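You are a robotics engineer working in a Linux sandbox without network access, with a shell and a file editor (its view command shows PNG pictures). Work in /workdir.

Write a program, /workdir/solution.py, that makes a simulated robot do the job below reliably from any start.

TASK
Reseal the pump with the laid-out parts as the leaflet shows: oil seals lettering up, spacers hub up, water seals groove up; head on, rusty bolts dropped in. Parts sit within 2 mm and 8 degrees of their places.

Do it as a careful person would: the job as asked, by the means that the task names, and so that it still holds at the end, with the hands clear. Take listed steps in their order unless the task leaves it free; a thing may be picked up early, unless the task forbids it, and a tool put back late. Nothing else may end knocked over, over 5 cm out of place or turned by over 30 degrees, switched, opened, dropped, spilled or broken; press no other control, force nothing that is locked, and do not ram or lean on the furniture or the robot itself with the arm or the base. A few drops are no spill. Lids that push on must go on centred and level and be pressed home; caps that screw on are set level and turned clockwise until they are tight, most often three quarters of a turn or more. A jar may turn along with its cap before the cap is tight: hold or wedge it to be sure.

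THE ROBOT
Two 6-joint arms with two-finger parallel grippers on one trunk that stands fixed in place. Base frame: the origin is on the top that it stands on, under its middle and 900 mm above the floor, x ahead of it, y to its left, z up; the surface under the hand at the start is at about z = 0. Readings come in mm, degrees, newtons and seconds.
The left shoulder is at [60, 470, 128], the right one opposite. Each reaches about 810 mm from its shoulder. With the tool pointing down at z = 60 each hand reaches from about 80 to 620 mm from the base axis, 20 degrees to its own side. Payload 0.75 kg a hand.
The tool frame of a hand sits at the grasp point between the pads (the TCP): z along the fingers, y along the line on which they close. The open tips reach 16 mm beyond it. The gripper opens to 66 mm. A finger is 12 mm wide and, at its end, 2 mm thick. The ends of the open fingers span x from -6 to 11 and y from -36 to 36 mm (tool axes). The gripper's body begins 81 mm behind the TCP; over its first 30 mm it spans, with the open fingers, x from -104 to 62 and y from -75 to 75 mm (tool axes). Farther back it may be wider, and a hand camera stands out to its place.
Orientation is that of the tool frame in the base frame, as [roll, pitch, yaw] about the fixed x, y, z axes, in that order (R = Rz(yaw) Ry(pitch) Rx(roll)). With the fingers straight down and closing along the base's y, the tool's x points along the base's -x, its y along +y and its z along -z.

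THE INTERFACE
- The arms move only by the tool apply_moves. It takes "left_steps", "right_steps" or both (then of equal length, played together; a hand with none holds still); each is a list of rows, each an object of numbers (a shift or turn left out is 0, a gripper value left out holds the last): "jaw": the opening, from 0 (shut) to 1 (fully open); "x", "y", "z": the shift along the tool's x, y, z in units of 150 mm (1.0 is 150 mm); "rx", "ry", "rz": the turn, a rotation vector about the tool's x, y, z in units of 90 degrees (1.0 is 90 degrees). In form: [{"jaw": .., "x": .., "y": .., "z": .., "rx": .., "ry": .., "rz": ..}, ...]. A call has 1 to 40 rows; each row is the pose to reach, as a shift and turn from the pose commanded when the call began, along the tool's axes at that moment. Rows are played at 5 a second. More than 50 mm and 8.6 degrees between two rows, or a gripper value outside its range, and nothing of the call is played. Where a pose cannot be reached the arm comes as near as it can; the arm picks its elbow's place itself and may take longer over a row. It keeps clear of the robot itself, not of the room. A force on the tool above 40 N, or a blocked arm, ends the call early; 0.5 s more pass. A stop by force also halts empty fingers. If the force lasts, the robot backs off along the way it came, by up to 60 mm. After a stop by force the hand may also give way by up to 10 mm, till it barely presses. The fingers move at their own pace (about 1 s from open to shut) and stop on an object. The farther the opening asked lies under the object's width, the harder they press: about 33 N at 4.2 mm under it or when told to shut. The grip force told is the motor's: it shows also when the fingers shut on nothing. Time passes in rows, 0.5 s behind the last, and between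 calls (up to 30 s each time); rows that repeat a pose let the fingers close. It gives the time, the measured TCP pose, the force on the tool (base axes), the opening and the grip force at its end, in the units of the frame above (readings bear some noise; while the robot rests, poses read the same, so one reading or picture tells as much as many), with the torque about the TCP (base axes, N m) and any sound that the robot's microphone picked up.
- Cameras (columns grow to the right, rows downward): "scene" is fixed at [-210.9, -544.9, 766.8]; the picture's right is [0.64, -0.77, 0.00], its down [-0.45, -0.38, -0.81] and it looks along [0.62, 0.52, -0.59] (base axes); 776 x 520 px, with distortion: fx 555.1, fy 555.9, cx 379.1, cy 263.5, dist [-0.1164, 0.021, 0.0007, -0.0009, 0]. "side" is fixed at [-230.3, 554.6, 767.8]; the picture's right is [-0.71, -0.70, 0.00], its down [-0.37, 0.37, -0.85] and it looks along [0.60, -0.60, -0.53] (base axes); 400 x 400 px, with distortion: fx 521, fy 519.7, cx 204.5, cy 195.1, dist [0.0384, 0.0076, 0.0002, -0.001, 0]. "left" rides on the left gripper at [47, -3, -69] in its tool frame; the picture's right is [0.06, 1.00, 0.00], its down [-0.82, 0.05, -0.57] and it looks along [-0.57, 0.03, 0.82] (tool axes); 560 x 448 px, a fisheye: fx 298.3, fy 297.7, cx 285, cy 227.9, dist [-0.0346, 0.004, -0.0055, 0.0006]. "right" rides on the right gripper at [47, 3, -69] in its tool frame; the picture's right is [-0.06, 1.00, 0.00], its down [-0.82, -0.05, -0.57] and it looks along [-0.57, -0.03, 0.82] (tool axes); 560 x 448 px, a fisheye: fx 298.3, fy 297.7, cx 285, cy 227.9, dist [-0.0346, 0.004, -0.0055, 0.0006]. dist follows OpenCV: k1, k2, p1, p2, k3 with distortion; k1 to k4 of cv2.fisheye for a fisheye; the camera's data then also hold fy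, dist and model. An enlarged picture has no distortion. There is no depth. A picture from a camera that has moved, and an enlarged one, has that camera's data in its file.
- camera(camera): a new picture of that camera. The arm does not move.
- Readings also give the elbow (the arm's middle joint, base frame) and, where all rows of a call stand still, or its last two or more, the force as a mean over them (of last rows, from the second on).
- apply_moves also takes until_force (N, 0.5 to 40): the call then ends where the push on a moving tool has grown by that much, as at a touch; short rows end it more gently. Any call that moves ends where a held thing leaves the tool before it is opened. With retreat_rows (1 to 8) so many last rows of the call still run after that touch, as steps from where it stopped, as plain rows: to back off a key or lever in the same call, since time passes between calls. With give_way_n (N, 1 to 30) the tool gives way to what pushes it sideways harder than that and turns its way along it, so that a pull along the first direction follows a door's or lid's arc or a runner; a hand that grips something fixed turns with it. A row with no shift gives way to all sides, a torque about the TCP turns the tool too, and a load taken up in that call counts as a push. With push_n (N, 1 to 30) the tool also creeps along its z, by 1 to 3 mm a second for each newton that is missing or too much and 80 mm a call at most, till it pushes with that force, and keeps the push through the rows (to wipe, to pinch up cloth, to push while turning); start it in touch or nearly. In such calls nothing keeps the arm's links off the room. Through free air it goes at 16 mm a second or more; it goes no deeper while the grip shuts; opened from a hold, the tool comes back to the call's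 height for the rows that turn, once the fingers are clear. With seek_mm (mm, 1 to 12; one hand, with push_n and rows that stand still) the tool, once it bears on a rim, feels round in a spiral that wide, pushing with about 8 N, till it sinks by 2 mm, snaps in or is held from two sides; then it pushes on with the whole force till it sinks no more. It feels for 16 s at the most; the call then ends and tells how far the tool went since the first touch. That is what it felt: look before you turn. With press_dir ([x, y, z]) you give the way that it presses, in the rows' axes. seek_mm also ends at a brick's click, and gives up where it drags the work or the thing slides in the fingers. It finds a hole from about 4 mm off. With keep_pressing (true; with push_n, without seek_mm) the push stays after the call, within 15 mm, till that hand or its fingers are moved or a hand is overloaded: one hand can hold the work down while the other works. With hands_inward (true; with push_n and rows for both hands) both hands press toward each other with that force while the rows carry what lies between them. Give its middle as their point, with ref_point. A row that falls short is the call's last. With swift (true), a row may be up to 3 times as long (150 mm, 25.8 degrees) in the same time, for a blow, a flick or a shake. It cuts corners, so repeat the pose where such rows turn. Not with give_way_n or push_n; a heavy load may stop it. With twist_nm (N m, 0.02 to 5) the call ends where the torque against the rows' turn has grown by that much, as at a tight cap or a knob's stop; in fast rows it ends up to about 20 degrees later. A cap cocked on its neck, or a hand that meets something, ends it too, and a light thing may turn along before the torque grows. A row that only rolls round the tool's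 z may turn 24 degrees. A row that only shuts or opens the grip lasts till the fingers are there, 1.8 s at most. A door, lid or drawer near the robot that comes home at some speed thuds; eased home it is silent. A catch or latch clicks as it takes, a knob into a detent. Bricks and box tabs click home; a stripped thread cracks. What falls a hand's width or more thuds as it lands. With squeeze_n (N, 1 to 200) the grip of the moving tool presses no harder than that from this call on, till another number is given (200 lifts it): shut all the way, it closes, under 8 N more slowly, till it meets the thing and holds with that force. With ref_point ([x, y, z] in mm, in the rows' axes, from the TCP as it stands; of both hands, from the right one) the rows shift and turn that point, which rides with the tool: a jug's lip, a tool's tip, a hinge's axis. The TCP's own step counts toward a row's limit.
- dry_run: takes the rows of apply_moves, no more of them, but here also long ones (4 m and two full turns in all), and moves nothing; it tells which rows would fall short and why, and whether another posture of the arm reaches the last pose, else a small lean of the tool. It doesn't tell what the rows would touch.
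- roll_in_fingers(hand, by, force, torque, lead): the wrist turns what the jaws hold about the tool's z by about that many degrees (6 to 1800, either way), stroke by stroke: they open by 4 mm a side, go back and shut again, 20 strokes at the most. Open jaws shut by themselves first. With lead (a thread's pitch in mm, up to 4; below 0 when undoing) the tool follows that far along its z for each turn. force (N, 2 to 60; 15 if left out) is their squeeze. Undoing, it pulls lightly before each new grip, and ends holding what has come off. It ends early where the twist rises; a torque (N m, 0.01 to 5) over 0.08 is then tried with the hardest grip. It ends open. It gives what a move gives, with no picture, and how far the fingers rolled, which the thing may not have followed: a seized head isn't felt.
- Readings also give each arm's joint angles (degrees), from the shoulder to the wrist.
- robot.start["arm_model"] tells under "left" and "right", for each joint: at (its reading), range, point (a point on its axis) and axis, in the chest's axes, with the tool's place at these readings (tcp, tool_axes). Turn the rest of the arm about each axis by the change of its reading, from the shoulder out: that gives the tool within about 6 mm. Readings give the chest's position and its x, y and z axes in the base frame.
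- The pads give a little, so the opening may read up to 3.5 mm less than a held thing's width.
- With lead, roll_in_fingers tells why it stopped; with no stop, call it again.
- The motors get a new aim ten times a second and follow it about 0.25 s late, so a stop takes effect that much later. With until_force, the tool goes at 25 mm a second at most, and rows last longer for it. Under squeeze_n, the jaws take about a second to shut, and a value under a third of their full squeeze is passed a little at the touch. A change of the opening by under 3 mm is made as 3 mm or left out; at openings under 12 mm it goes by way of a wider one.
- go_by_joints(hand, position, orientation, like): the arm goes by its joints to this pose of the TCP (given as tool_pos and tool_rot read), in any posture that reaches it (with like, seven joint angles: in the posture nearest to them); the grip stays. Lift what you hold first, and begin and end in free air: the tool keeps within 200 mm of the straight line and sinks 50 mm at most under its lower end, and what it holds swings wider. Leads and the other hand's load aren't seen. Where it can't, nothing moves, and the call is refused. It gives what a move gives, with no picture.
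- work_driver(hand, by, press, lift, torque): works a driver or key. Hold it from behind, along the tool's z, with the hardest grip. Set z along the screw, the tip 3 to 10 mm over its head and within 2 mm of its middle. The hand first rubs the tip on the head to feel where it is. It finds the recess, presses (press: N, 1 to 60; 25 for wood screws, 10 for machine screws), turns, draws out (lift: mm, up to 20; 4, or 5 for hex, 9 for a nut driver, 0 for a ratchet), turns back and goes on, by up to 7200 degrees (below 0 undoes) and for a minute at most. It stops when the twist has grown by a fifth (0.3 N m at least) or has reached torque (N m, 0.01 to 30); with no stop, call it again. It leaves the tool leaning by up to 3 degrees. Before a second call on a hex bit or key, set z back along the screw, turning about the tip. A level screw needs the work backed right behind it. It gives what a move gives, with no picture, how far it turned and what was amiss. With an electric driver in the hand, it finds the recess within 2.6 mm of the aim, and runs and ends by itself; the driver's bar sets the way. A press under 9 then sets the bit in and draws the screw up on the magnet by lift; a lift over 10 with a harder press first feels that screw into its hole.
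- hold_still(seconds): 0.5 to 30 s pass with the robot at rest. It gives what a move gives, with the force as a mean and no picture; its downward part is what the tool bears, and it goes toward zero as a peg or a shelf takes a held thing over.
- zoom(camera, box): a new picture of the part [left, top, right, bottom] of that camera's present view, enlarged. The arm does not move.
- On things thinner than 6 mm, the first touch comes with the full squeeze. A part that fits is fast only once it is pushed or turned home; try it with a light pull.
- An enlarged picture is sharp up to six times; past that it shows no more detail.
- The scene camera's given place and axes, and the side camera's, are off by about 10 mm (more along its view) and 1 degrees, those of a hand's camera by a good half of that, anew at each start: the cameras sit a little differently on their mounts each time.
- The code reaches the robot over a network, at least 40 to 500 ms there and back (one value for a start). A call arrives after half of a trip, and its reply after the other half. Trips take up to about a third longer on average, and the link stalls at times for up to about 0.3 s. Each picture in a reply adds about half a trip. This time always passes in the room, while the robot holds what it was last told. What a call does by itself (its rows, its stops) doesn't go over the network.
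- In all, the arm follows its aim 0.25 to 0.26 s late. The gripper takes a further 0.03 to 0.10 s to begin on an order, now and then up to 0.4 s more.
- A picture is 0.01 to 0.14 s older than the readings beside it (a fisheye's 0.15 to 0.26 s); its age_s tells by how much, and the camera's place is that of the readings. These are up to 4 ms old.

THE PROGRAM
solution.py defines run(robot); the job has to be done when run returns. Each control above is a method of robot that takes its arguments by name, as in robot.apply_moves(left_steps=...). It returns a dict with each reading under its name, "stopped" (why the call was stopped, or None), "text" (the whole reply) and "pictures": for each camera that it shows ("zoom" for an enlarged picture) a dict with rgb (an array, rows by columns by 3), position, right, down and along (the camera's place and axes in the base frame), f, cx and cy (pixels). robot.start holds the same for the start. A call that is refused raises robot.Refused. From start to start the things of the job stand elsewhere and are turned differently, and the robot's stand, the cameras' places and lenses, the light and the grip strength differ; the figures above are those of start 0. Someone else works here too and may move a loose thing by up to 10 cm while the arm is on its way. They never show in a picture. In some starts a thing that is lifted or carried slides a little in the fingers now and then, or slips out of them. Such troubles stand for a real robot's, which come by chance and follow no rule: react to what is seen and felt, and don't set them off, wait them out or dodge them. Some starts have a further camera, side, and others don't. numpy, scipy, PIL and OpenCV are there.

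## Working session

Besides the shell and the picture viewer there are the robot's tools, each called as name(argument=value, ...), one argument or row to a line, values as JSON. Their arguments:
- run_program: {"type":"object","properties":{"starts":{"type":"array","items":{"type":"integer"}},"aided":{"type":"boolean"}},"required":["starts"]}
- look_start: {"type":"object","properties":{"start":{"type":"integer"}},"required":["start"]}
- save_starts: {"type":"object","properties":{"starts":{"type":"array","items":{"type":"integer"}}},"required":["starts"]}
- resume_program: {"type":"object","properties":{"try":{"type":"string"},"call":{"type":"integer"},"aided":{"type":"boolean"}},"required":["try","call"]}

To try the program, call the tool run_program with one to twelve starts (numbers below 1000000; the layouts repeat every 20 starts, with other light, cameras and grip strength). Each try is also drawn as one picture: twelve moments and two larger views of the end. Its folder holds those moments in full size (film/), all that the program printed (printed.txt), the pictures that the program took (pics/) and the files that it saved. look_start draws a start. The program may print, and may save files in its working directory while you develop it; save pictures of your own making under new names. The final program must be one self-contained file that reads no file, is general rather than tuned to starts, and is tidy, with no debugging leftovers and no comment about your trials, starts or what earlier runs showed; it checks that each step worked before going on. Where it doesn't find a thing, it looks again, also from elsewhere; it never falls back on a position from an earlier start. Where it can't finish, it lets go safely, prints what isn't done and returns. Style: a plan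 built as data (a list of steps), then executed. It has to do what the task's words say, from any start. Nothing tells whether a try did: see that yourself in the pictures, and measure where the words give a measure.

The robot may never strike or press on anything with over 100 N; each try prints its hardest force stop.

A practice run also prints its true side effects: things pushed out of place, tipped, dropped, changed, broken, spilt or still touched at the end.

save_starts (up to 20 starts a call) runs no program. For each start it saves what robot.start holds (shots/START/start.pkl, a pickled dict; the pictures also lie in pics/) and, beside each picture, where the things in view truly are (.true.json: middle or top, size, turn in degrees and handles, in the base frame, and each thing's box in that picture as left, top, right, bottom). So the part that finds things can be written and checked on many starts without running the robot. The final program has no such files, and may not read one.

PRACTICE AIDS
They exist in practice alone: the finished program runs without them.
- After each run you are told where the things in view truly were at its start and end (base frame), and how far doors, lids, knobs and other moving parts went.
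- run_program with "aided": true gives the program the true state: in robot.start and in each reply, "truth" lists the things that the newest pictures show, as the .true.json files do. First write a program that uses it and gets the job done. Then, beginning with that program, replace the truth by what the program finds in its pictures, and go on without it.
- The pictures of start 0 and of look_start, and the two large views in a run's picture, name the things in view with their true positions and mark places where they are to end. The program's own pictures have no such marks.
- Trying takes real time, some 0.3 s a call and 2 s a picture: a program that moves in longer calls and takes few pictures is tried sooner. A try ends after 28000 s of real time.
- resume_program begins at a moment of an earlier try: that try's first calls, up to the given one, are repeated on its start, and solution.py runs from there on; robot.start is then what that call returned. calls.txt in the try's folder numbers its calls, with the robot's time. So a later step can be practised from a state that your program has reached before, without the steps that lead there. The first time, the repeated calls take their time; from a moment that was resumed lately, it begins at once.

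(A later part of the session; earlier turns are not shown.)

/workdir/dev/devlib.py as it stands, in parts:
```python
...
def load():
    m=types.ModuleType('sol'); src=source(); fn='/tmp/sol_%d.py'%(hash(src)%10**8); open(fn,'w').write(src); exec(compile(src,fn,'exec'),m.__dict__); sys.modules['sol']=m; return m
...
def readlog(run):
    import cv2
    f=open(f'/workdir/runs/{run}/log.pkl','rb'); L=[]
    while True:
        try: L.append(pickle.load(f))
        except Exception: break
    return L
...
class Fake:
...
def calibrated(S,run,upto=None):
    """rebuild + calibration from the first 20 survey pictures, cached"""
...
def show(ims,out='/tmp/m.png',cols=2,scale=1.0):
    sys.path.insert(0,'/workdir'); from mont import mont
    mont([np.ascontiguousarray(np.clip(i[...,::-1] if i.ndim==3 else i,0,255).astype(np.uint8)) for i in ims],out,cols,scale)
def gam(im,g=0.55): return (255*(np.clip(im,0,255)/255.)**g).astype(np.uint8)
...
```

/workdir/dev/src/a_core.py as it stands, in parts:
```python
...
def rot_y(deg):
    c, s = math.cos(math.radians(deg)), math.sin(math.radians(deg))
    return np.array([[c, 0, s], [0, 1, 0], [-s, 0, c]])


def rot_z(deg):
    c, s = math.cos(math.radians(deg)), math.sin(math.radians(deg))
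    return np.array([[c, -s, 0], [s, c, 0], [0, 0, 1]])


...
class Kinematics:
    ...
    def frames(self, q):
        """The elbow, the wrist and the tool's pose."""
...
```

run_program(
  starts=[0,1,8],
)

```text
start 0: the program ran to its end; ended at 294 s after 115 calls; force stops 0; side effects: none; picture: runs/010_start0/film.png
truly, at the start (base frame, mm): oil seal middle [211.0, -197.0, 2.0], turned 63.0 degrees; oil seal middle [441.0, 84.0, 2.0], turned 178.0 degrees; oil seal middle [355.0, 98.0, 2.0], turned 126.0 degrees; clean brass spacer middle [289.0, 27.0, 4.0], turned -12.0 degrees; clean brass spacer middle [439.0, 29.0, 4.0], turned 81.0 degrees; scuffed brass spacer middle [371.0, -260.0, 4.0], turned -100.0 degrees; water seal middle [343.0, -88.0, 4.0], turned -48.0 degrees; water seal middle [491.0, 51.0, 3.0], turned 167.0 degrees; water seal middle [265.0, -181.0, 3.0], turned -9.0 degrees; brass pump head middle [550.0, -29.0, 24.0], turned -9.0 degrees; rusty bolt middle [423.0, -32.0, 4.0], turned -19.0 degrees; rusty bolt middle [350.0, 10.0, 4.0], turned 0.0 degrees; rusty bolt middle [278.0, -18.0, 4.0], turned -179.0 degrees; rusty bolt middle [223.0, 19.0, 4.0], turned -124.0 degrees; rusty bolt middle [215.0, -69.0, 4.0], turned -72.0 degrees; right pump plunger middle [390.0, 180.0, 84.0], slid to -3.5 (shut -4.0, open 4.0)
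truly, at the end (base frame, mm): oil seal middle [211.0, -197.0, 2.0], turned 63.0 degrees; oil seal middle [441.0, 84.0, 2.0], turned 178.0 degrees; oil seal middle [355.0, 98.0, 2.0], turned 126.0 degrees; clean brass spacer middle [289.0, 27.0, 4.0], turned -12.0 degrees; clean brass spacer middle [439.0, 29.0, 4.0], turned 81.0 degrees; scuffed brass spacer middle [371.0, -260.0, 4.0], turned -100.0 degrees; water seal middle [343.0, -88.0, 4.0], turned -48.0 degrees; water seal middle [491.0, 51.0, 3.0], turned 167.0 degrees; water seal middle [265.0, -181.0, 3.0], turned -9.0 degrees; brass pump head middle [550.0, -29.0, 24.0], turned -9.0 degrees; rusty bolt middle [423.0, -32.0, 4.0], turned -19.0 degrees; rusty bolt middle [350.0, 10.0, 4.0], turned 0.0 degrees; rusty bolt middle [278.0, -18.0, 4.0], turned -179.0 degrees; rusty bolt middle [223.0, 19.0, 4.0], turned -124.0 degrees; rusty bolt middle [215.0, -69.0, 4.0], turned -72.0 degrees; middle pump plunger middle [390.0, 210.0, 91.0], slid to 3.5 (shut -4.0, open 4.0)
truly, parts that move: right pump plunger slides from -4 (shut) to 4 (open) mm: -3.5 at the start, -3.5 to -3.5 on the way, -3.5 at the end; middle pump plunger slides from -4 (shut) to 4 (open) mm: 3.5 at the start, 3.5 to 3.5 on the way, 3.5 at the end; left pump plunger slides from -4 (shut) to 4 (open) mm: -0 at the start, -0 to -0 on the way, -0 at the end

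start 1: the program ran to its end; ended at 280 s after 115 calls; force stops 0; side effects: none; picture: runs/010_start1/film.png
truly, at the start (base frame, mm): oil seal middle [324.0, -214.0, 2.0], turned -2.0 degrees; oil seal middle [276.0, -209.0, 2.0], turned 106.0 degrees; oil seal middle [318.0, -80.0, 4.0], turned 34.0 degrees; clean brass spacer middle [543.0, -61.0, 4.0], turned -45.0 degrees; clean brass spacer middle [452.0, 40.0, 4.0], turned 134.0 degrees; scuffed brass spacer middle [463.0, -279.0, 4.0], turned 82.0 degrees; water seal middle [217.0, 67.0, 3.0], turned -147.0 degrees; water seal middle [390.0, -218.0, 3.0], turned 125.0 degrees; water seal middle [365.0, 61.0, 3.0], turned -22.0 degrees; brass pump head middle [561.0, 75.0, 24.0], turned 42.0 degrees; rusty bolt middle [475.0, -30.0, 4.0], turned 13.0 degrees; rusty bolt middle [322.0, 21.0, 4.0], turned -4.0 degrees; rusty bolt middle [285.0, -20.0, 4.0], turned -172.0 degrees; rusty bolt middle [227.0, 15.0, 4.0], turned -86.0 degrees; rusty bolt middle [319.0, -133.0, 4.0], turned -80.0 degrees; right pump plunger middle [390.0, 180.0, 84.0], slid to -3.5 (shut -4.0, open 4.0)
truly, at the end (base frame, mm): oil seal middle [324.0, -214.0, 2.0], turned -2.0 degrees; oil seal middle [276.0, -209.0, 2.0], turned 106.0 degrees; oil seal middle [318.0, -80.0, 4.0], turned 34.0 degrees; clean brass spacer middle [543.0, -61.0, 4.0], turned -45.0 degrees; clean brass spacer middle [452.0, 40.0, 4.0], turned 134.0 degrees; scuffed brass spacer middle [463.0, -279.0, 4.0], turned 82.0 degrees; water seal middle [217.0, 67.0, 3.0], turned -147.0 degrees; water seal middle [390.0, -218.0, 3.0], turned 125.0 degrees; water seal middle [365.0, 61.0, 3.0], turned -22.0 degrees; brass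 pump head middle [561.0, 75.0, 24.0], turned 42.0 degrees; rusty bolt middle [475.0, -30.0, 4.0], turned 13.0 degrees; rusty bolt middle [322.0, 21.0, 4.0], turned -4.0 degrees; rusty bolt middle [285.0, -20.0, 4.0], turned -172.0 degrees; rusty bolt middle [227.0, 15.0, 4.0], turned -86.0 degrees; rusty bolt middle [319.0, -133.0, 4.0], turned -80.0 degrees; middle pump plunger middle [390.0, 210.0, 91.0], slid to 3.5 (shut -4.0, open 4.0)
truly, parts that move: right pump plunger slides from -4 (shut) to 4 (open) mm: -3.5 at the start, -3.5 to -3.5 on the way, -3.5 at the end; middle pump plunger slides from -4 (shut) to 4 (open) mm: 3.5 at the start, 3.5 to 3.5 on the way, 3.5 at the end; left pump plunger slides from -4 (shut) to 4 (open) mm: -0 at the start, -0 to -0 on the way, -0 at the end; pump hand wheel turns from 0 (shut) to 360 (open) degrees: 0 at the start, 0 to 0 on the way, 0 at the end

start 8: the program ran to its end; ended at 291 s after 113 calls; force stops 0; side effects: none; picture: runs/010_start8/film.png
truly, at the start (base frame, mm): oil seal middle [471.0, 186.0, 2.0], turned 75.0 degrees; oil seal middle [554.0, 6.0, 2.0], turned -28.0 degrees; oil seal middle [399.0, -120.0, 2.0], turned -103.0 degrees; clean brass spacer middle [268.0, 127.0, 4.0], turned -87.0 degrees; clean brass spacer middle [401.0, 112.0, 4.0], turned 98.0 degrees; scuffed brass spacer middle [561.0, 195.0, 4.0], turned -43.0 degrees; water seal middle [311.0, -42.0, 3.0], turned -63.0 degrees; water seal middle [264.0, 55.0, 3.0], turned -101.0 degrees; water seal middle [344.0, -104.0, 3.0], turned 137.0 degrees; brass pump head middle [509.0, 113.0, 24.0], turned 2.0 degrees; rusty bolt middle [494.0, 25.0, 4.0], turned 12.0 degrees; rusty bolt middle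 [329.0, 116.0, 4.0], turned -2.0 degrees; rusty bolt middle [270.0, 90.0, 4.0], turned 180.0 degrees; rusty bolt middle [219.0, 115.0, 4.0], turned -93.0 degrees; rusty bolt middle [222.0, 24.0, 4.0], turned -100.0 degrees; large o-ring middle [269.0, 14.0, 1.0], turned 20.0 degrees
truly, at the end (base frame, mm): oil seal middle [471.0, 186.0, 2.0], turned 75.0 degrees; oil seal middle [554.0, 6.0, 2.0], turned -28.0 degrees; oil seal middle [399.0, -120.0, 2.0], turned -103.0 degrees; clean brass spacer middle [268.0, 127.0, 4.0], turned -87.0 degrees; clean brass spacer middle [401.0, 112.0, 4.0], turned 98.0 degrees; scuffed brass spacer middle [561.0, 195.0, 4.0], turned -43.0 degrees; water seal middle [311.0, -42.0, 3.0], turned -63.0 degrees; water seal middle [264.0, 55.0, 3.0], turned -101.0 degrees; water seal middle [344.0, -104.0, 3.0], turned 137.0 degrees; brass pump head middle [509.0, 113.0, 24.0], turned 2.0 degrees; rusty bolt middle [494.0, 25.0, 4.0], turned 12.0 degrees; rusty bolt middle [329.0, 116.0, 4.0], turned -2.0 degrees; rusty bolt middle [270.0, 90.0, 4.0], turned 180.0 degrees; rusty bolt middle [219.0, 115.0, 4.0], turned -93.0 degrees; rusty bolt middle [222.0, 24.0, 4.0], turned -100.0 degrees; right pump plunger middle [390.0, 280.0, 84.0], slid to -3.5 (shut -4.0, open 4.0)
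truly, parts that move: right pump plunger slides from -4 (shut) to 4 (open) mm: -3.5 at the start, -3.5 to -3.5 on the way, -3.5 at the end; torn carton flap turns from 0 (shut) to 120 (open) degrees: -0 at the start, -0 to -0 on the way, -0 at the end
```

```bash
cd /workdir; cat > /tmp/a.py <<'E'
import sys; sys.path.insert(0,'/workdir/dev')
from devlib import *
S=load()
A=[];Y=[]
for i,run in enumerate(('010_start0','010_start1','010_start8')):
  D=pickle.load(open(f'runs/{run}/D.pkl','rb')); a=S.Arm(Fake(readlog(run)),'left')
  for k,(tag,q0,qc,q,t,p) in enumerate(D):
    if tag=='step':
        e,w,T=a.kin.frames(q); rad=S.rot_z(q[0]*a.kin.sign[0])[:,0]
        tt=q*a.kin.sign; fore=S.rot_z(tt[0])@S.rot_y(tt[1]+tt[2]); ax4=fore[:,2]; ax5=(fore@S.rot_z(tt[3]))[:,1]
        g=lambda ax,v: ax@np.cross(v,-S.UP)
        A.append((i,np.sign(qc-q0),(e-a.kin.shoulder)@rad/306,(w-e)@rad/300,T.rot[:,2]@rad,T.rot[:,0]@rad,g(ax4,T.rot[:,2]),g(ax5,T.rot[:,2]),g(ax4,T.rot[:,0]),g(ax5,T.rot[:,0]))); Y.append(qc-q)
    elif tag!='far' and i<2: print(run,tag,round(t-D[k-1][4],1),'dq',np.round(q-q0,2),'dp',p-D[k-1][5])
Y=np.array(Y); sg=np.array([x[1] for x in A]); F=np.array([x[2:] for x in A]); I=np.array([x[0] for x in A])
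print(a.kin.sign)
for j,cols in enumerate(([],[0,1,2],[1,2],[4,6],[5,7],[])):
    M=np.c_[np.ones(len(Y)),sg[:,j],F[:,cols],F[:,cols[:1]]*sg[:,j:j+1]]
    c=np.linalg.lstsq(M,Y[:,j],rcond=None)[0]; res=Y[:,j]-M@c
    print(j,c,'rms',res.std().round(3),[ (res*sg[:,j])[I==i].mean().round(2) for i in range(3)],[ (res)[I==i].mean().round(2) for i in range(3)])
E
python /tmp/a.py
```

```text
010_start0 ('creep', 0) 2.4 dq [-0.04 -0.01 -0.02  0.14  0.05 -0.16] dp [-0.2 -0.1  0.2]
010_start0 ('creep', 0) 2.5 dq [-0.01 -0.01  0.02 -0.   -0.   -0.01] dp [0.  0.1 0. ]
010_start0 ('creep', 0.4) 2.5 dq [ 0.01 -0.04  0.09 -0.   -0.05 -0.09] dp [-0.2  0.1 -0.2]
010_start0 ('creep', 0.4) 2.3 dq [-0.   -0.02  0.07 -0.   -0.05 -0.  ] dp [-0.1  0.1 -0.2]
010_start0 ('creep', -0.4) 2.6 dq [ 0.02 -0.01 -0.05 -0.08  0.12  0.04] dp [-0.1  0.2  0.3]
010_start0 ('creep', -0.4) 2.4 dq [-0.04 -0.01 -0.08  0.08  0.03 -0.05] dp [ 0.2 -0.1  0.5]
010_start0 ('creep', 0.8) 2.4 dq [-0.01 -0.01  0.03 -0.   -0.02 -0.01] dp [ 0.   0.1 -0.1]
010_start0 ('creep', 0.8) 2.5 dq [ 0.05  0.04  0.04 -0.08 -0.02  0.06] dp [-0.1  0.  -0.5]
010_start0 ('creep', -0.8) 2.4 dq [-0.19 -0.02 -0.51 -0.01  0.04 -0.29] dp [ 2.5 -0.1  2.8]
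010_start0 ('creep', -0.8) 2.4 dq [-0.08 -0.07 -0.48 -0.01  0.05 -0.08] dp [ 1.8 -0.6  3. ]
010_start0 ('creep', 1.1) 2.5 dq [ 0.04  0.49 -0.1   0.01  0.11  0.04] dp [ 0.1 -0.5 -3.1]
010_start0 ('creep', 1.1) 2.3 dq [ 0.13  0.53  0.02 -0.01  0.09  0.13] dp [-0.6 -0.7 -4. ]
010_start0 ('creep', -1.1) 2.4 dq [-0.01 -0.07 -0.3  -0.09 -0.08  0.1 ] dp [ 1.4 -0.6  2. ]
010_start0 ('creep', -1.1) 2.4 dq [-0.03  0.02 -0.22  0.02  0.06 -0.14] dp [ 0.7 -0.3  1. ]
010_start0 ('creep', 0) 2.4 dq [ 0.05 -0.03 -0.23 -0.12  0.1   0.06] dp [ 0.5 -0.3  1.4]
010_start0 ('creep', 0.6) 2.4 dq [ 0.03  0.21 -0.05  0.04  0.06  0.03] dp [-0.1 -0.4 -1.3]
010_start0 ('creep', -0.6) 2.4 dq [ 0.04 -0.06  0.02 -0.12 -0.12  0.06] dp [ 0.3 -0.1  0.3]
010_start0 ('creep', 0.2) 2.4 dq [ 0.02  0.05 -0.1   0.    0.06  0.02] dp [ 0.1 -0.3  0.2]
010_start0 ('creep', -0.2) 2.5 dq [ 0.   -0.06  0.03 -0.14  0.01  0.02] dp [0.1 0.5 0.3]
010_start0 ('down', 1) 1.8 dq [-0.03  0.52 -0.07  0.03 -0.09 -0.03] dp [ 0.8 -0.5 -3.5]
010_start0 ('down', 1) 1.4 dq [-0.01  0.53  0.09  0.01 -0.12 -0.  ] dp [ 0.3 -0.2 -4.4]
010_start0 ('down', 1) 1.4 dq [-0.03  0.88 -0.01  0.05 -0.15 -0.12] dp [ 0.8 -0.6 -6.5]
010_start0 ('down', -1) 2.0 dq [ 0.04 -0.37  0.03 -0.18  0.1   0.16] dp [-0.3  0.7  2.6]
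010_start0 ('down', -1) 1.1 dq [ 0.02 -0.33 -0.16 -0.03  0.13  0.02] dp [ 0.  -0.1  3.3]
010_start0 ('down', -1) 1.4 dq [-0.02 -0.35 -0.02  0.03  0.09 -0.03] dp [-0.3  0.3  2.7]
010_start0 ('down', 1) 2.4 dq [ 0.03  0.97 -0.08 -0.1  -0.05  0.06] dp [ 0.9 -0.5 -6.8]
010_start0 ('down', 1) 1.7 dq [-0.02  0.86  0.01  0.03 -0.02 -0.1 ] dp [ 0.3 -0.2 -6.5]
010_start0 ('down', 1) 1.6 dq [ 0.02  0.85 -0.12 -0.04  0.19  0.06] dp [ 0.1 -0.1 -5.7]
010_start0 ('wrist', 1) 21.8 dq [ 0.05  0.17 -0.16 -0.15  0.11  0.08] dp [ 0.4 -0.1 -0.5]
010_start0 ('wrist', 2) 2.0 dq [ 0.   -0.02  0.03  0.08 -0.07 -0.01] dp [-0.1 -0.3  0. ]
010_start0 ('wrist', 3) 2.1 dq [-0.04 -0.05  0.05  0.08 -0.06 -0.05] dp [0.  0.  0.1]
010_start0 ('wrist', 4) 2.0 dq [-0.   -0.03  0.04 -0.   -0.01 -0.  ] dp [-0.1  0.1  0. ]
010_start0 ('wrist', 5) 2.0 dq [ 0.02 -0.06  0.08 -0.02  0.12  0.03] dp [-0.7  0.4  0.1]
010_start0 ('wrist', 6) 2.1 dq [-0.02  0.01 -0.07  0.04  0.27 -0.02] dp [-0.5  0.4  0.3]
010_start0 ('wrist', 7) 1.9 dq [ 0.01  0.   -0.05  0.    0.04  0.01] dp [ 0.  -0.1  0.2]
010_start0 ('wrist', 8) 2.0 dq [0. 0. 0. 0. 0. 0.] dp [0. 0. 0.]
010_start0 ('wrist', 9) 2.0 dq [ 0.    0.03 -0.04  0.    0.01  0.  ] dp [ 0.1 -0.1  0. ]
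010_start0 ('wrist', 10) 2.0 dq [ 0.01 -0.02  0.01  0.    0.01  0.01] dp [-0.1  0.   0.1]
010_start0 ('wrist', 11) 1.9 dq [-0.   -0.02  0.15 -0.02  0.01  0.  ] dp [-0.5  0.5 -0.6]
010_start0 ('wrist', 12) 2.0 dq [ 0.01  0.03 -0.06  0.64  0.04 -0.19] dp [-1.3 -1.9  0.1]
010_start0 ('wrist', 13) 2.0 dq [ 0.   -0.   -0.01 -0.    0.02  0.  ] dp [0.  0.  0.1]
010_start0 ('wrist', 14) 2.0 dq [-0.01 -0.1   0.12  0.02 -0.16 -0.02] dp [0.  0.  0.1]
010_start0 ('wrist', 13) 2.0 dq [ 0.   -0.   -0.01 -0.    0.02  0.  ] dp [0.  0.  0.1]
010_start0 ('wrist', 12) 2.1 dq [-0.13  0.   -0.    0.05  0.08 -0.14] dp [0.3 0.8 0. ]
010_start0 ('wrist', 11) 2.0 dq [ 0.   -0.01 -0.03 -0.    0.04  0.  ] dp [0.  0.  0.2]
010_start0 ('wrist', 10) 2.0 dq [ 0.02 -0.04  0.04 -0.06 -0.08  0.03] dp [0.1 0.  0.1]
010_start0 ('wrist', 9) 2.0 dq [-0.01  0.01 -0.04 -0.    0.03 -0.01] dp [0.1 0.  0.1]
010_start0 ('wrist', 8) 2.0 dq [-0.   -0.01 -0.02 -0.16  0.15  0.03] dp [0.  0.7 0.2]
010_start0 ('wrist', 7) 2.0 dq [ 0.01  0.04 -0.11 -0.14  0.04  0.03] dp [0.5 0.1 0.2]
010_start0 ('wrist', 6) 2.0 dq [-0.02 -0.01  0.02  0.02 -0.16 -0.03] dp [ 0.4 -0.2 -0.1]
010_start0 ('wrist', 5) 2.0 dq [ 0.04 -0.05  0.04 -0.06 -0.08  0.04] dp [ 0.  -0.1  0.1]
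010_start0 ('wrist', 4) 2.0 dq [-0.01  0.02 -0.02 -0.    0.01 -0.01] dp [0.1 0.  0. ]
010_start0 ('wrist', 3) 2.1 dq [-0.01  0.04 -0.09 -0.    0.06 -0.01] dp [ 0.2 -0.1  0.2]
010_start0 ('wrist', 2) 2.0 dq [-0.02 -0.02  0.05 -0.09 -0.47 -0.02] dp [ 1.4 -0.5 -0.2]
010_start0 ('wrist', 1) 2.0 dq [0. 0. 0. 0. 0. 0.] dp [0. 0. 0.]
010_start0 ('wrist', 0) 2.0 dq [ 0.04  0.04 -0.06 -0.08  0.08  0.05] dp [0. 0. 0.]
010_start0 ('wrist', -1) 2.0 dq [-0.   -0.02  0.05 -0.   -0.03 -0.  ] dp [-0.1  0.1 -0.1]
010_start0 ('wrist', -2) 2.0 dq [ 0.02 -0.02 -0.01 -0.06 -0.05  0.03] dp [ 0.2 -0.1  0.2]
010_start0 ('wrist', -3) 2.1 dq [-0.02  0.02 -0.03 -0.22  0.05  0.12] dp [0.5 0.7 0. ]
010_start0 ('wrist', -4) 2.0 dq [ 0.01  0.01 -0.02  0.    0.01  0.01] dp [ 0.  -0.1  0. ]
010_start1 ('creep', 0) 2.2 dq [ 0.02 -0.03 -0.01 -0.08  0.1   0.03] dp [-0.2  0.3  0.3]
010_start1 ('creep', 0) 2.3 dq [-0.01  0.01 -0.05 -0.    0.04 -0.01] dp [0.1 0.  0.2]
010_start1 ('creep', 0.4) 2.2 dq [-0.04  0.03 -0.05 -0.    0.01 -0.04] dp [0.3 0.1 0. ]
010_start1 ('creep', 0.4) 2.3 dq [ 0.01 -0.01  0.04  0.   -0.02  0.01] dp [-0.1  0.  -0.1]
010_start1 ('creep', -0.4) 2.3 dq [-0.02  0.   -0.02 -0.    0.02 -0.02] dp [0.1 0.1 0.1]
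010_start1 ('creep', -0.4) 2.2 dq [ 0.02 -0.05 -0.01 -0.06 -0.02  0.03] dp [0.1 0.  0.4]
010_start1 ('creep', 0.8) 2.3 dq [ 0.11 -0.03  0.41 -0.13 -0.4   0.23] dp [-0.5  0.  -1.9]
010_start1 ('creep', 0.8) 2.2 dq [ 0.01  0.04  0.3   0.06 -0.26  0.01] dp [-0.5  0.  -1.8]
010_start1 ('creep', -0.8) 2.3 dq [ 0.   -0.09  0.05  0.08 -0.02 -0.11] dp [-0.3 -0.1  0.4]
010_start1 ('creep', -0.8) 2.3 dq [-0.01  0.03 -0.19 -0.    0.15 -0.01] dp [ 0.3 -0.1  0.7]
010_start1 ('creep', 1.1) 2.2 dq [ 0.03  0.26  0.09 -0.03 -0.07  0.05] dp [-0.1 -0.1 -2.4]
010_start1 ('creep', 1.1) 2.3 dq [ 0.02  0.09  0.28  0.05 -0.15  0.01] dp [-0.7  0.2 -2.1]
010_start1 ('creep', -1.1) 2.3 dq [ 0.03 -0.05 -0.01 -0.14  0.04  0.05] dp [0.1 0.3 0.4]
010_start1 ('creep', -1.1) 2.3 dq [-0.02 -0.07 -0.1   0.02  0.03 -0.03] dp [ 0.3 -0.1  1. ]
010_start1 ('creep', 0) 2.3 dq [ 0.01 -0.04 -0.03 -0.06 -0.02  0.02] dp [0.2 0.  0.4]
010_start1 ('creep', 0.6) 2.3 dq [ 0.04  0.04 -0.04 -0.08  0.06  0.05] dp [ 0.   0.  -0.1]
010_start1 ('creep', -0.6) 2.2 dq [ 0.02 -0.05  0.03 -0.14 -0.    0.04] dp [0.1 0.4 0.2]
010_start1 ('creep', 0.2) 2.3 dq [-0.03 -0.02 -0.02  0.08 -0.01 -0.05] dp [ 0.1 -0.1  0.3]
010_start1 ('creep', -0.2) 2.2 dq [ 0.03  0.04 -0.08 -0.06 -0.04  0.03] dp [ 0.4 -0.3  0.1]
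010_start1 ('down', 1) 1.7 dq [-0.02  0.73  0.   -0.09 -0.04  0.01] dp [ 0.6  0.1 -5.4]
010_start1 ('down', 1) 1.3 dq [-0.03  0.71 -0.02  0.05  0.03 -0.02] dp [ 0.2 -0.1 -5.1]
010_start1 ('down', 1) 1.2 dq [ 0.03  0.84 -0.07 -0.08 -0.06  0.07] dp [ 0.6 -0.4 -5.8]
010_start1 ('down', -1) 1.9 dq [ 0.01 -0.51  0.06 -0.03  0.09 -0.1 ] dp [-0.5  0.5  3.5]
010_start1 ('down', -1) 1.2 dq [-0.01 -0.36 -0.05 -0.17  0.03  0.01] dp [0.4 0.5 2.9]
010_start1 ('down', -1) 1.1 dq [ 0.02 -0.41  0.04 -0.11  0.07  0.03] dp [-0.3  0.5  2.8]
010_start1 ('down', 1) 2.1 dq [-0.05  0.79 -0.08 -0.01 -0.07 -0.02] dp [ 0.9 -0.2 -5.4]
010_start1 ('down', 1) 1.2 dq [-0.    0.72 -0.04 -0.09  0.02 -0.05] dp [ 0.4  0.1 -5.1]
010_start1 ('down', 1) 1.3 dq [-0.01  0.83 -0.01  0.05 -0.1   0.02] dp [ 0.3 -0.4 -6.1]
010_start1 ('wrist', 1) 19.3 dq [ 0.01  0.15 -0.21 -0.02  0.21  0.02] dp [ 0.2 -0.2  0. ]
010_start1 ('wrist', 2) 1.9 dq [ 0.    0.02 -0.07  0.    0.05  0.  ] dp [ 0.1 -0.1  0.2]
010_start1 ('wrist', 3) 1.8 dq [ 0.03 -0.06  0.06 -0.06 -0.08  0.04] dp [0.  0.  0.1]
010_start1 ('wrist', 4) 1.9 dq [-0.03  0.05 -0.08  0.06  0.1  -0.04] dp [0. 0. 0.]
010_start1 ('wrist', 5) 1.8 dq [ 0.01 -0.01  0.02  0.   -0.01  0.01] dp [-0.1  0.   0. ]
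010_start1 ('wrist', 6) 1.9 dq [-0.   -0.03  0.04 -0.   -0.01 -0.  ] dp [-0.1  0.1  0. ]
010_start1 ('wrist', 7) 1.9 dq [ 0.01 -0.01  0.04  0.   -0.02  0.01] dp [-0.1  0.  -0.1]
010_start1 ('wrist', 8) 1.8 dq [ 0.01 -0.02  0.01  0.    0.01  0.01] dp [-0.1  0.   0.1]
010_start1 ('wrist', 9) 1.9 dq [ 0.02 -0.03  0.01  0.33  0.28 -0.03] dp [-1.6 -0.4  0.3]
010_start1 ('wrist', 10) 1.9 dq [-0.01  0.01 -0.04 -0.    0.02 -0.01] dp [0.1 0.  0.1]
010_start1 ('wrist', 11) 1.9 dq [ 0.   -0.   -0.01  0.    0.02 -0.  ] dp [0.  0.  0.1]
010_start1 ('wrist', 12) 1.9 dq [0. 0. 0. 0. 0. 0.] dp [0. 0. 0.]
010_start1 ('wrist', 13) 1.8 dq [-0.   -0.03  0.04 -0.   -0.01 -0.  ] dp [-0.1  0.1  0. ]
010_start1 ('wrist', 14) 1.8 dq [ 0.01 -0.01  0.02  0.   -0.01  0.01] dp [-0.1  0.   0. ]
010_start1 ('wrist', 13) 1.9 dq [-0.03  0.03 -0.03  0.06  0.09 -0.04] dp [-0.1  0.1  0. ]
010_start1 ('wrist', 12) 1.8 dq [-0.   -0.03  0.04 -0.   -0.01 -0.  ] dp [-0.1  0.1  0. ]
010_start1 ('wrist', 11) 1.9 dq [0. 0. 0. 0. 0. 0.] dp [0. 0. 0.]
010_start1 ('wrist', 10) 1.9 dq [ 0.   -0.   -0.01  0.    0.02 -0.  ] dp [0.  0.  0.1]
010_start1 ('wrist', 9) 1.9 dq [ 0.01  0.01 -0.02  0.    0.01  0.01] dp [ 0.  -0.1  0. ]
010_start1 ('wrist', 8) 1.9 dq [-0.01  0.01 -0.05 -0.    0.04 -0.01] dp [0.1 0.  0.2]
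010_start1 ('wrist', 7) 1.9 dq [-0.04 -0.03 -0.05  0.01 -0.07 -0.05] dp [ 0.5 -0.1  0.4]
010_start1 ('wrist', 6) 1.8 dq [-0.02 -0.04  0.06 -0.28 -0.2  -0.08] dp [ 1.   0.6 -0.1]
010_start1 ('wrist', 5) 1.9 dq [ 0.01  0.01 -0.02  0.    0.01  0.01] dp [ 0.  -0.1  0. ]
010_start1 ('wrist', 4) 1.8 dq [ 0.  0.  0.  0. -0.  0.] dp [0. 0. 0.]
010_start1 ('wrist', 3) 1.9 dq [-0.    0.    0.01 -0.   -0.02  0.  ] dp [ 0.   0.  -0.1]
010_start1 ('wrist', 2) 1.9 dq [0. 0. 0. 0. 0. 0.] dp [0. 0. 0.]
010_start1 ('wrist', 1) 1.8 dq [ 0.    0.02 -0.05  0.    0.03  0.  ] dp [ 0.1 -0.1  0.1]
010_start1 ('wrist', 0) 1.9 dq [ 0.03  0.    0.03 -0.26 -0.2   0.07] dp [ 0.9  0.2 -0.2]
010_start1 ('wrist', -1) 1.9 dq [ 0.01  0.01 -0.02  0.    0.01  0.01] dp [ 0.  -0.1  0. ]
010_start1 ('wrist', -2) 1.8 dq [ 0.    0.    0.01 -0.   -0.02  0.  ] dp [ 0.   0.  -0.1]
010_start1 ('wrist', -3) 1.9 dq [0. 0. 0. 0. 0. 0.] dp [0. 0. 0.]
010_start1 ('wrist', -4) 1.8 dq [-0.01  0.01 -0.02 -0.    0.01 -0.01] dp [0.1 0.  0. ]
[-1.  1.  1. -1.  1. -1.]
0 [0.   0.14] rms 0.103 [np.float64(0.05), np.float64(-0.01), np.float64(-0.04)] [np.float64(0.03), np.float64(-0.01), np.float64(-0.01)]
1 [-1.07  0.5  -0.84  0.54 -0.02  0.48] rms 0.232 [np.float64(-0.03), np.float64(0.01), np.float64(0.01)] [np.float64(-0.05), np.float64(0.03), np.float64(0.03)]
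2 [-0.83  1.7   0.36 -0.11 -1.39] rms 0.263 [np.float64(0.04), np.float64(-0.0), np.float64(-0.03)] [np.float64(0.09), np.float64(-0.11), np.float64(0.02)]
3 [ 0.05  0.14  0.37 -0.02  0.13] rms 0.143 [np.float64(-0.03), np.float64(0.02), np.float64(0.0)] [np.float64(-0.01), np.float64(-0.0), np.float64(0.01)]
4 [ 0.    0.16 -0.18  0.01  0.18] rms 0.21 [np.float64(0.03), np.float64(-0.02), np.float64(-0.01)] [np.float64(-0.02), np.float64(0.08), np.float64(-0.06)]
5 [0.03 0.12] rms 0.196 [np.float64(-0.05), np.float64(0.02), np.float64(0.03)] [np.float64(0.03), np.float64(-0.0), np.float64(-0.03)]
```

```bash
cd /workdir; cat > /tmp/a.py <<'E'
import sys; sys.path.insert(0,'/workdir/dev')
from devlib import *
S=load()
L,arms,P=calibrated(S,'007_start0'); D={p.n:p for p in P}
L2,arms,P=calibrated(S,'008_start0'); E={p.n:p for p in P}
print(np.mean([r['real'] for n,k,r in L2[1:] if n=='zoom']),np.mean([r['real'] for n,k,r in L2[1:] if n=='apply_moves']))
L3=readlog('010_start0'); print(sum(r['real'] for n,k,r in L3[1:]))
show([gam(p.rgb,.45) for p in (D[11],E[9],E[3],D[7],E[69],E[75],D[24],E[53],E[47])],'/tmp/m.png',3,1.1)
E
python /tmp/a.py
```

```text
1.7792033571185488 2.715152781585167
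397.9596803188324
```

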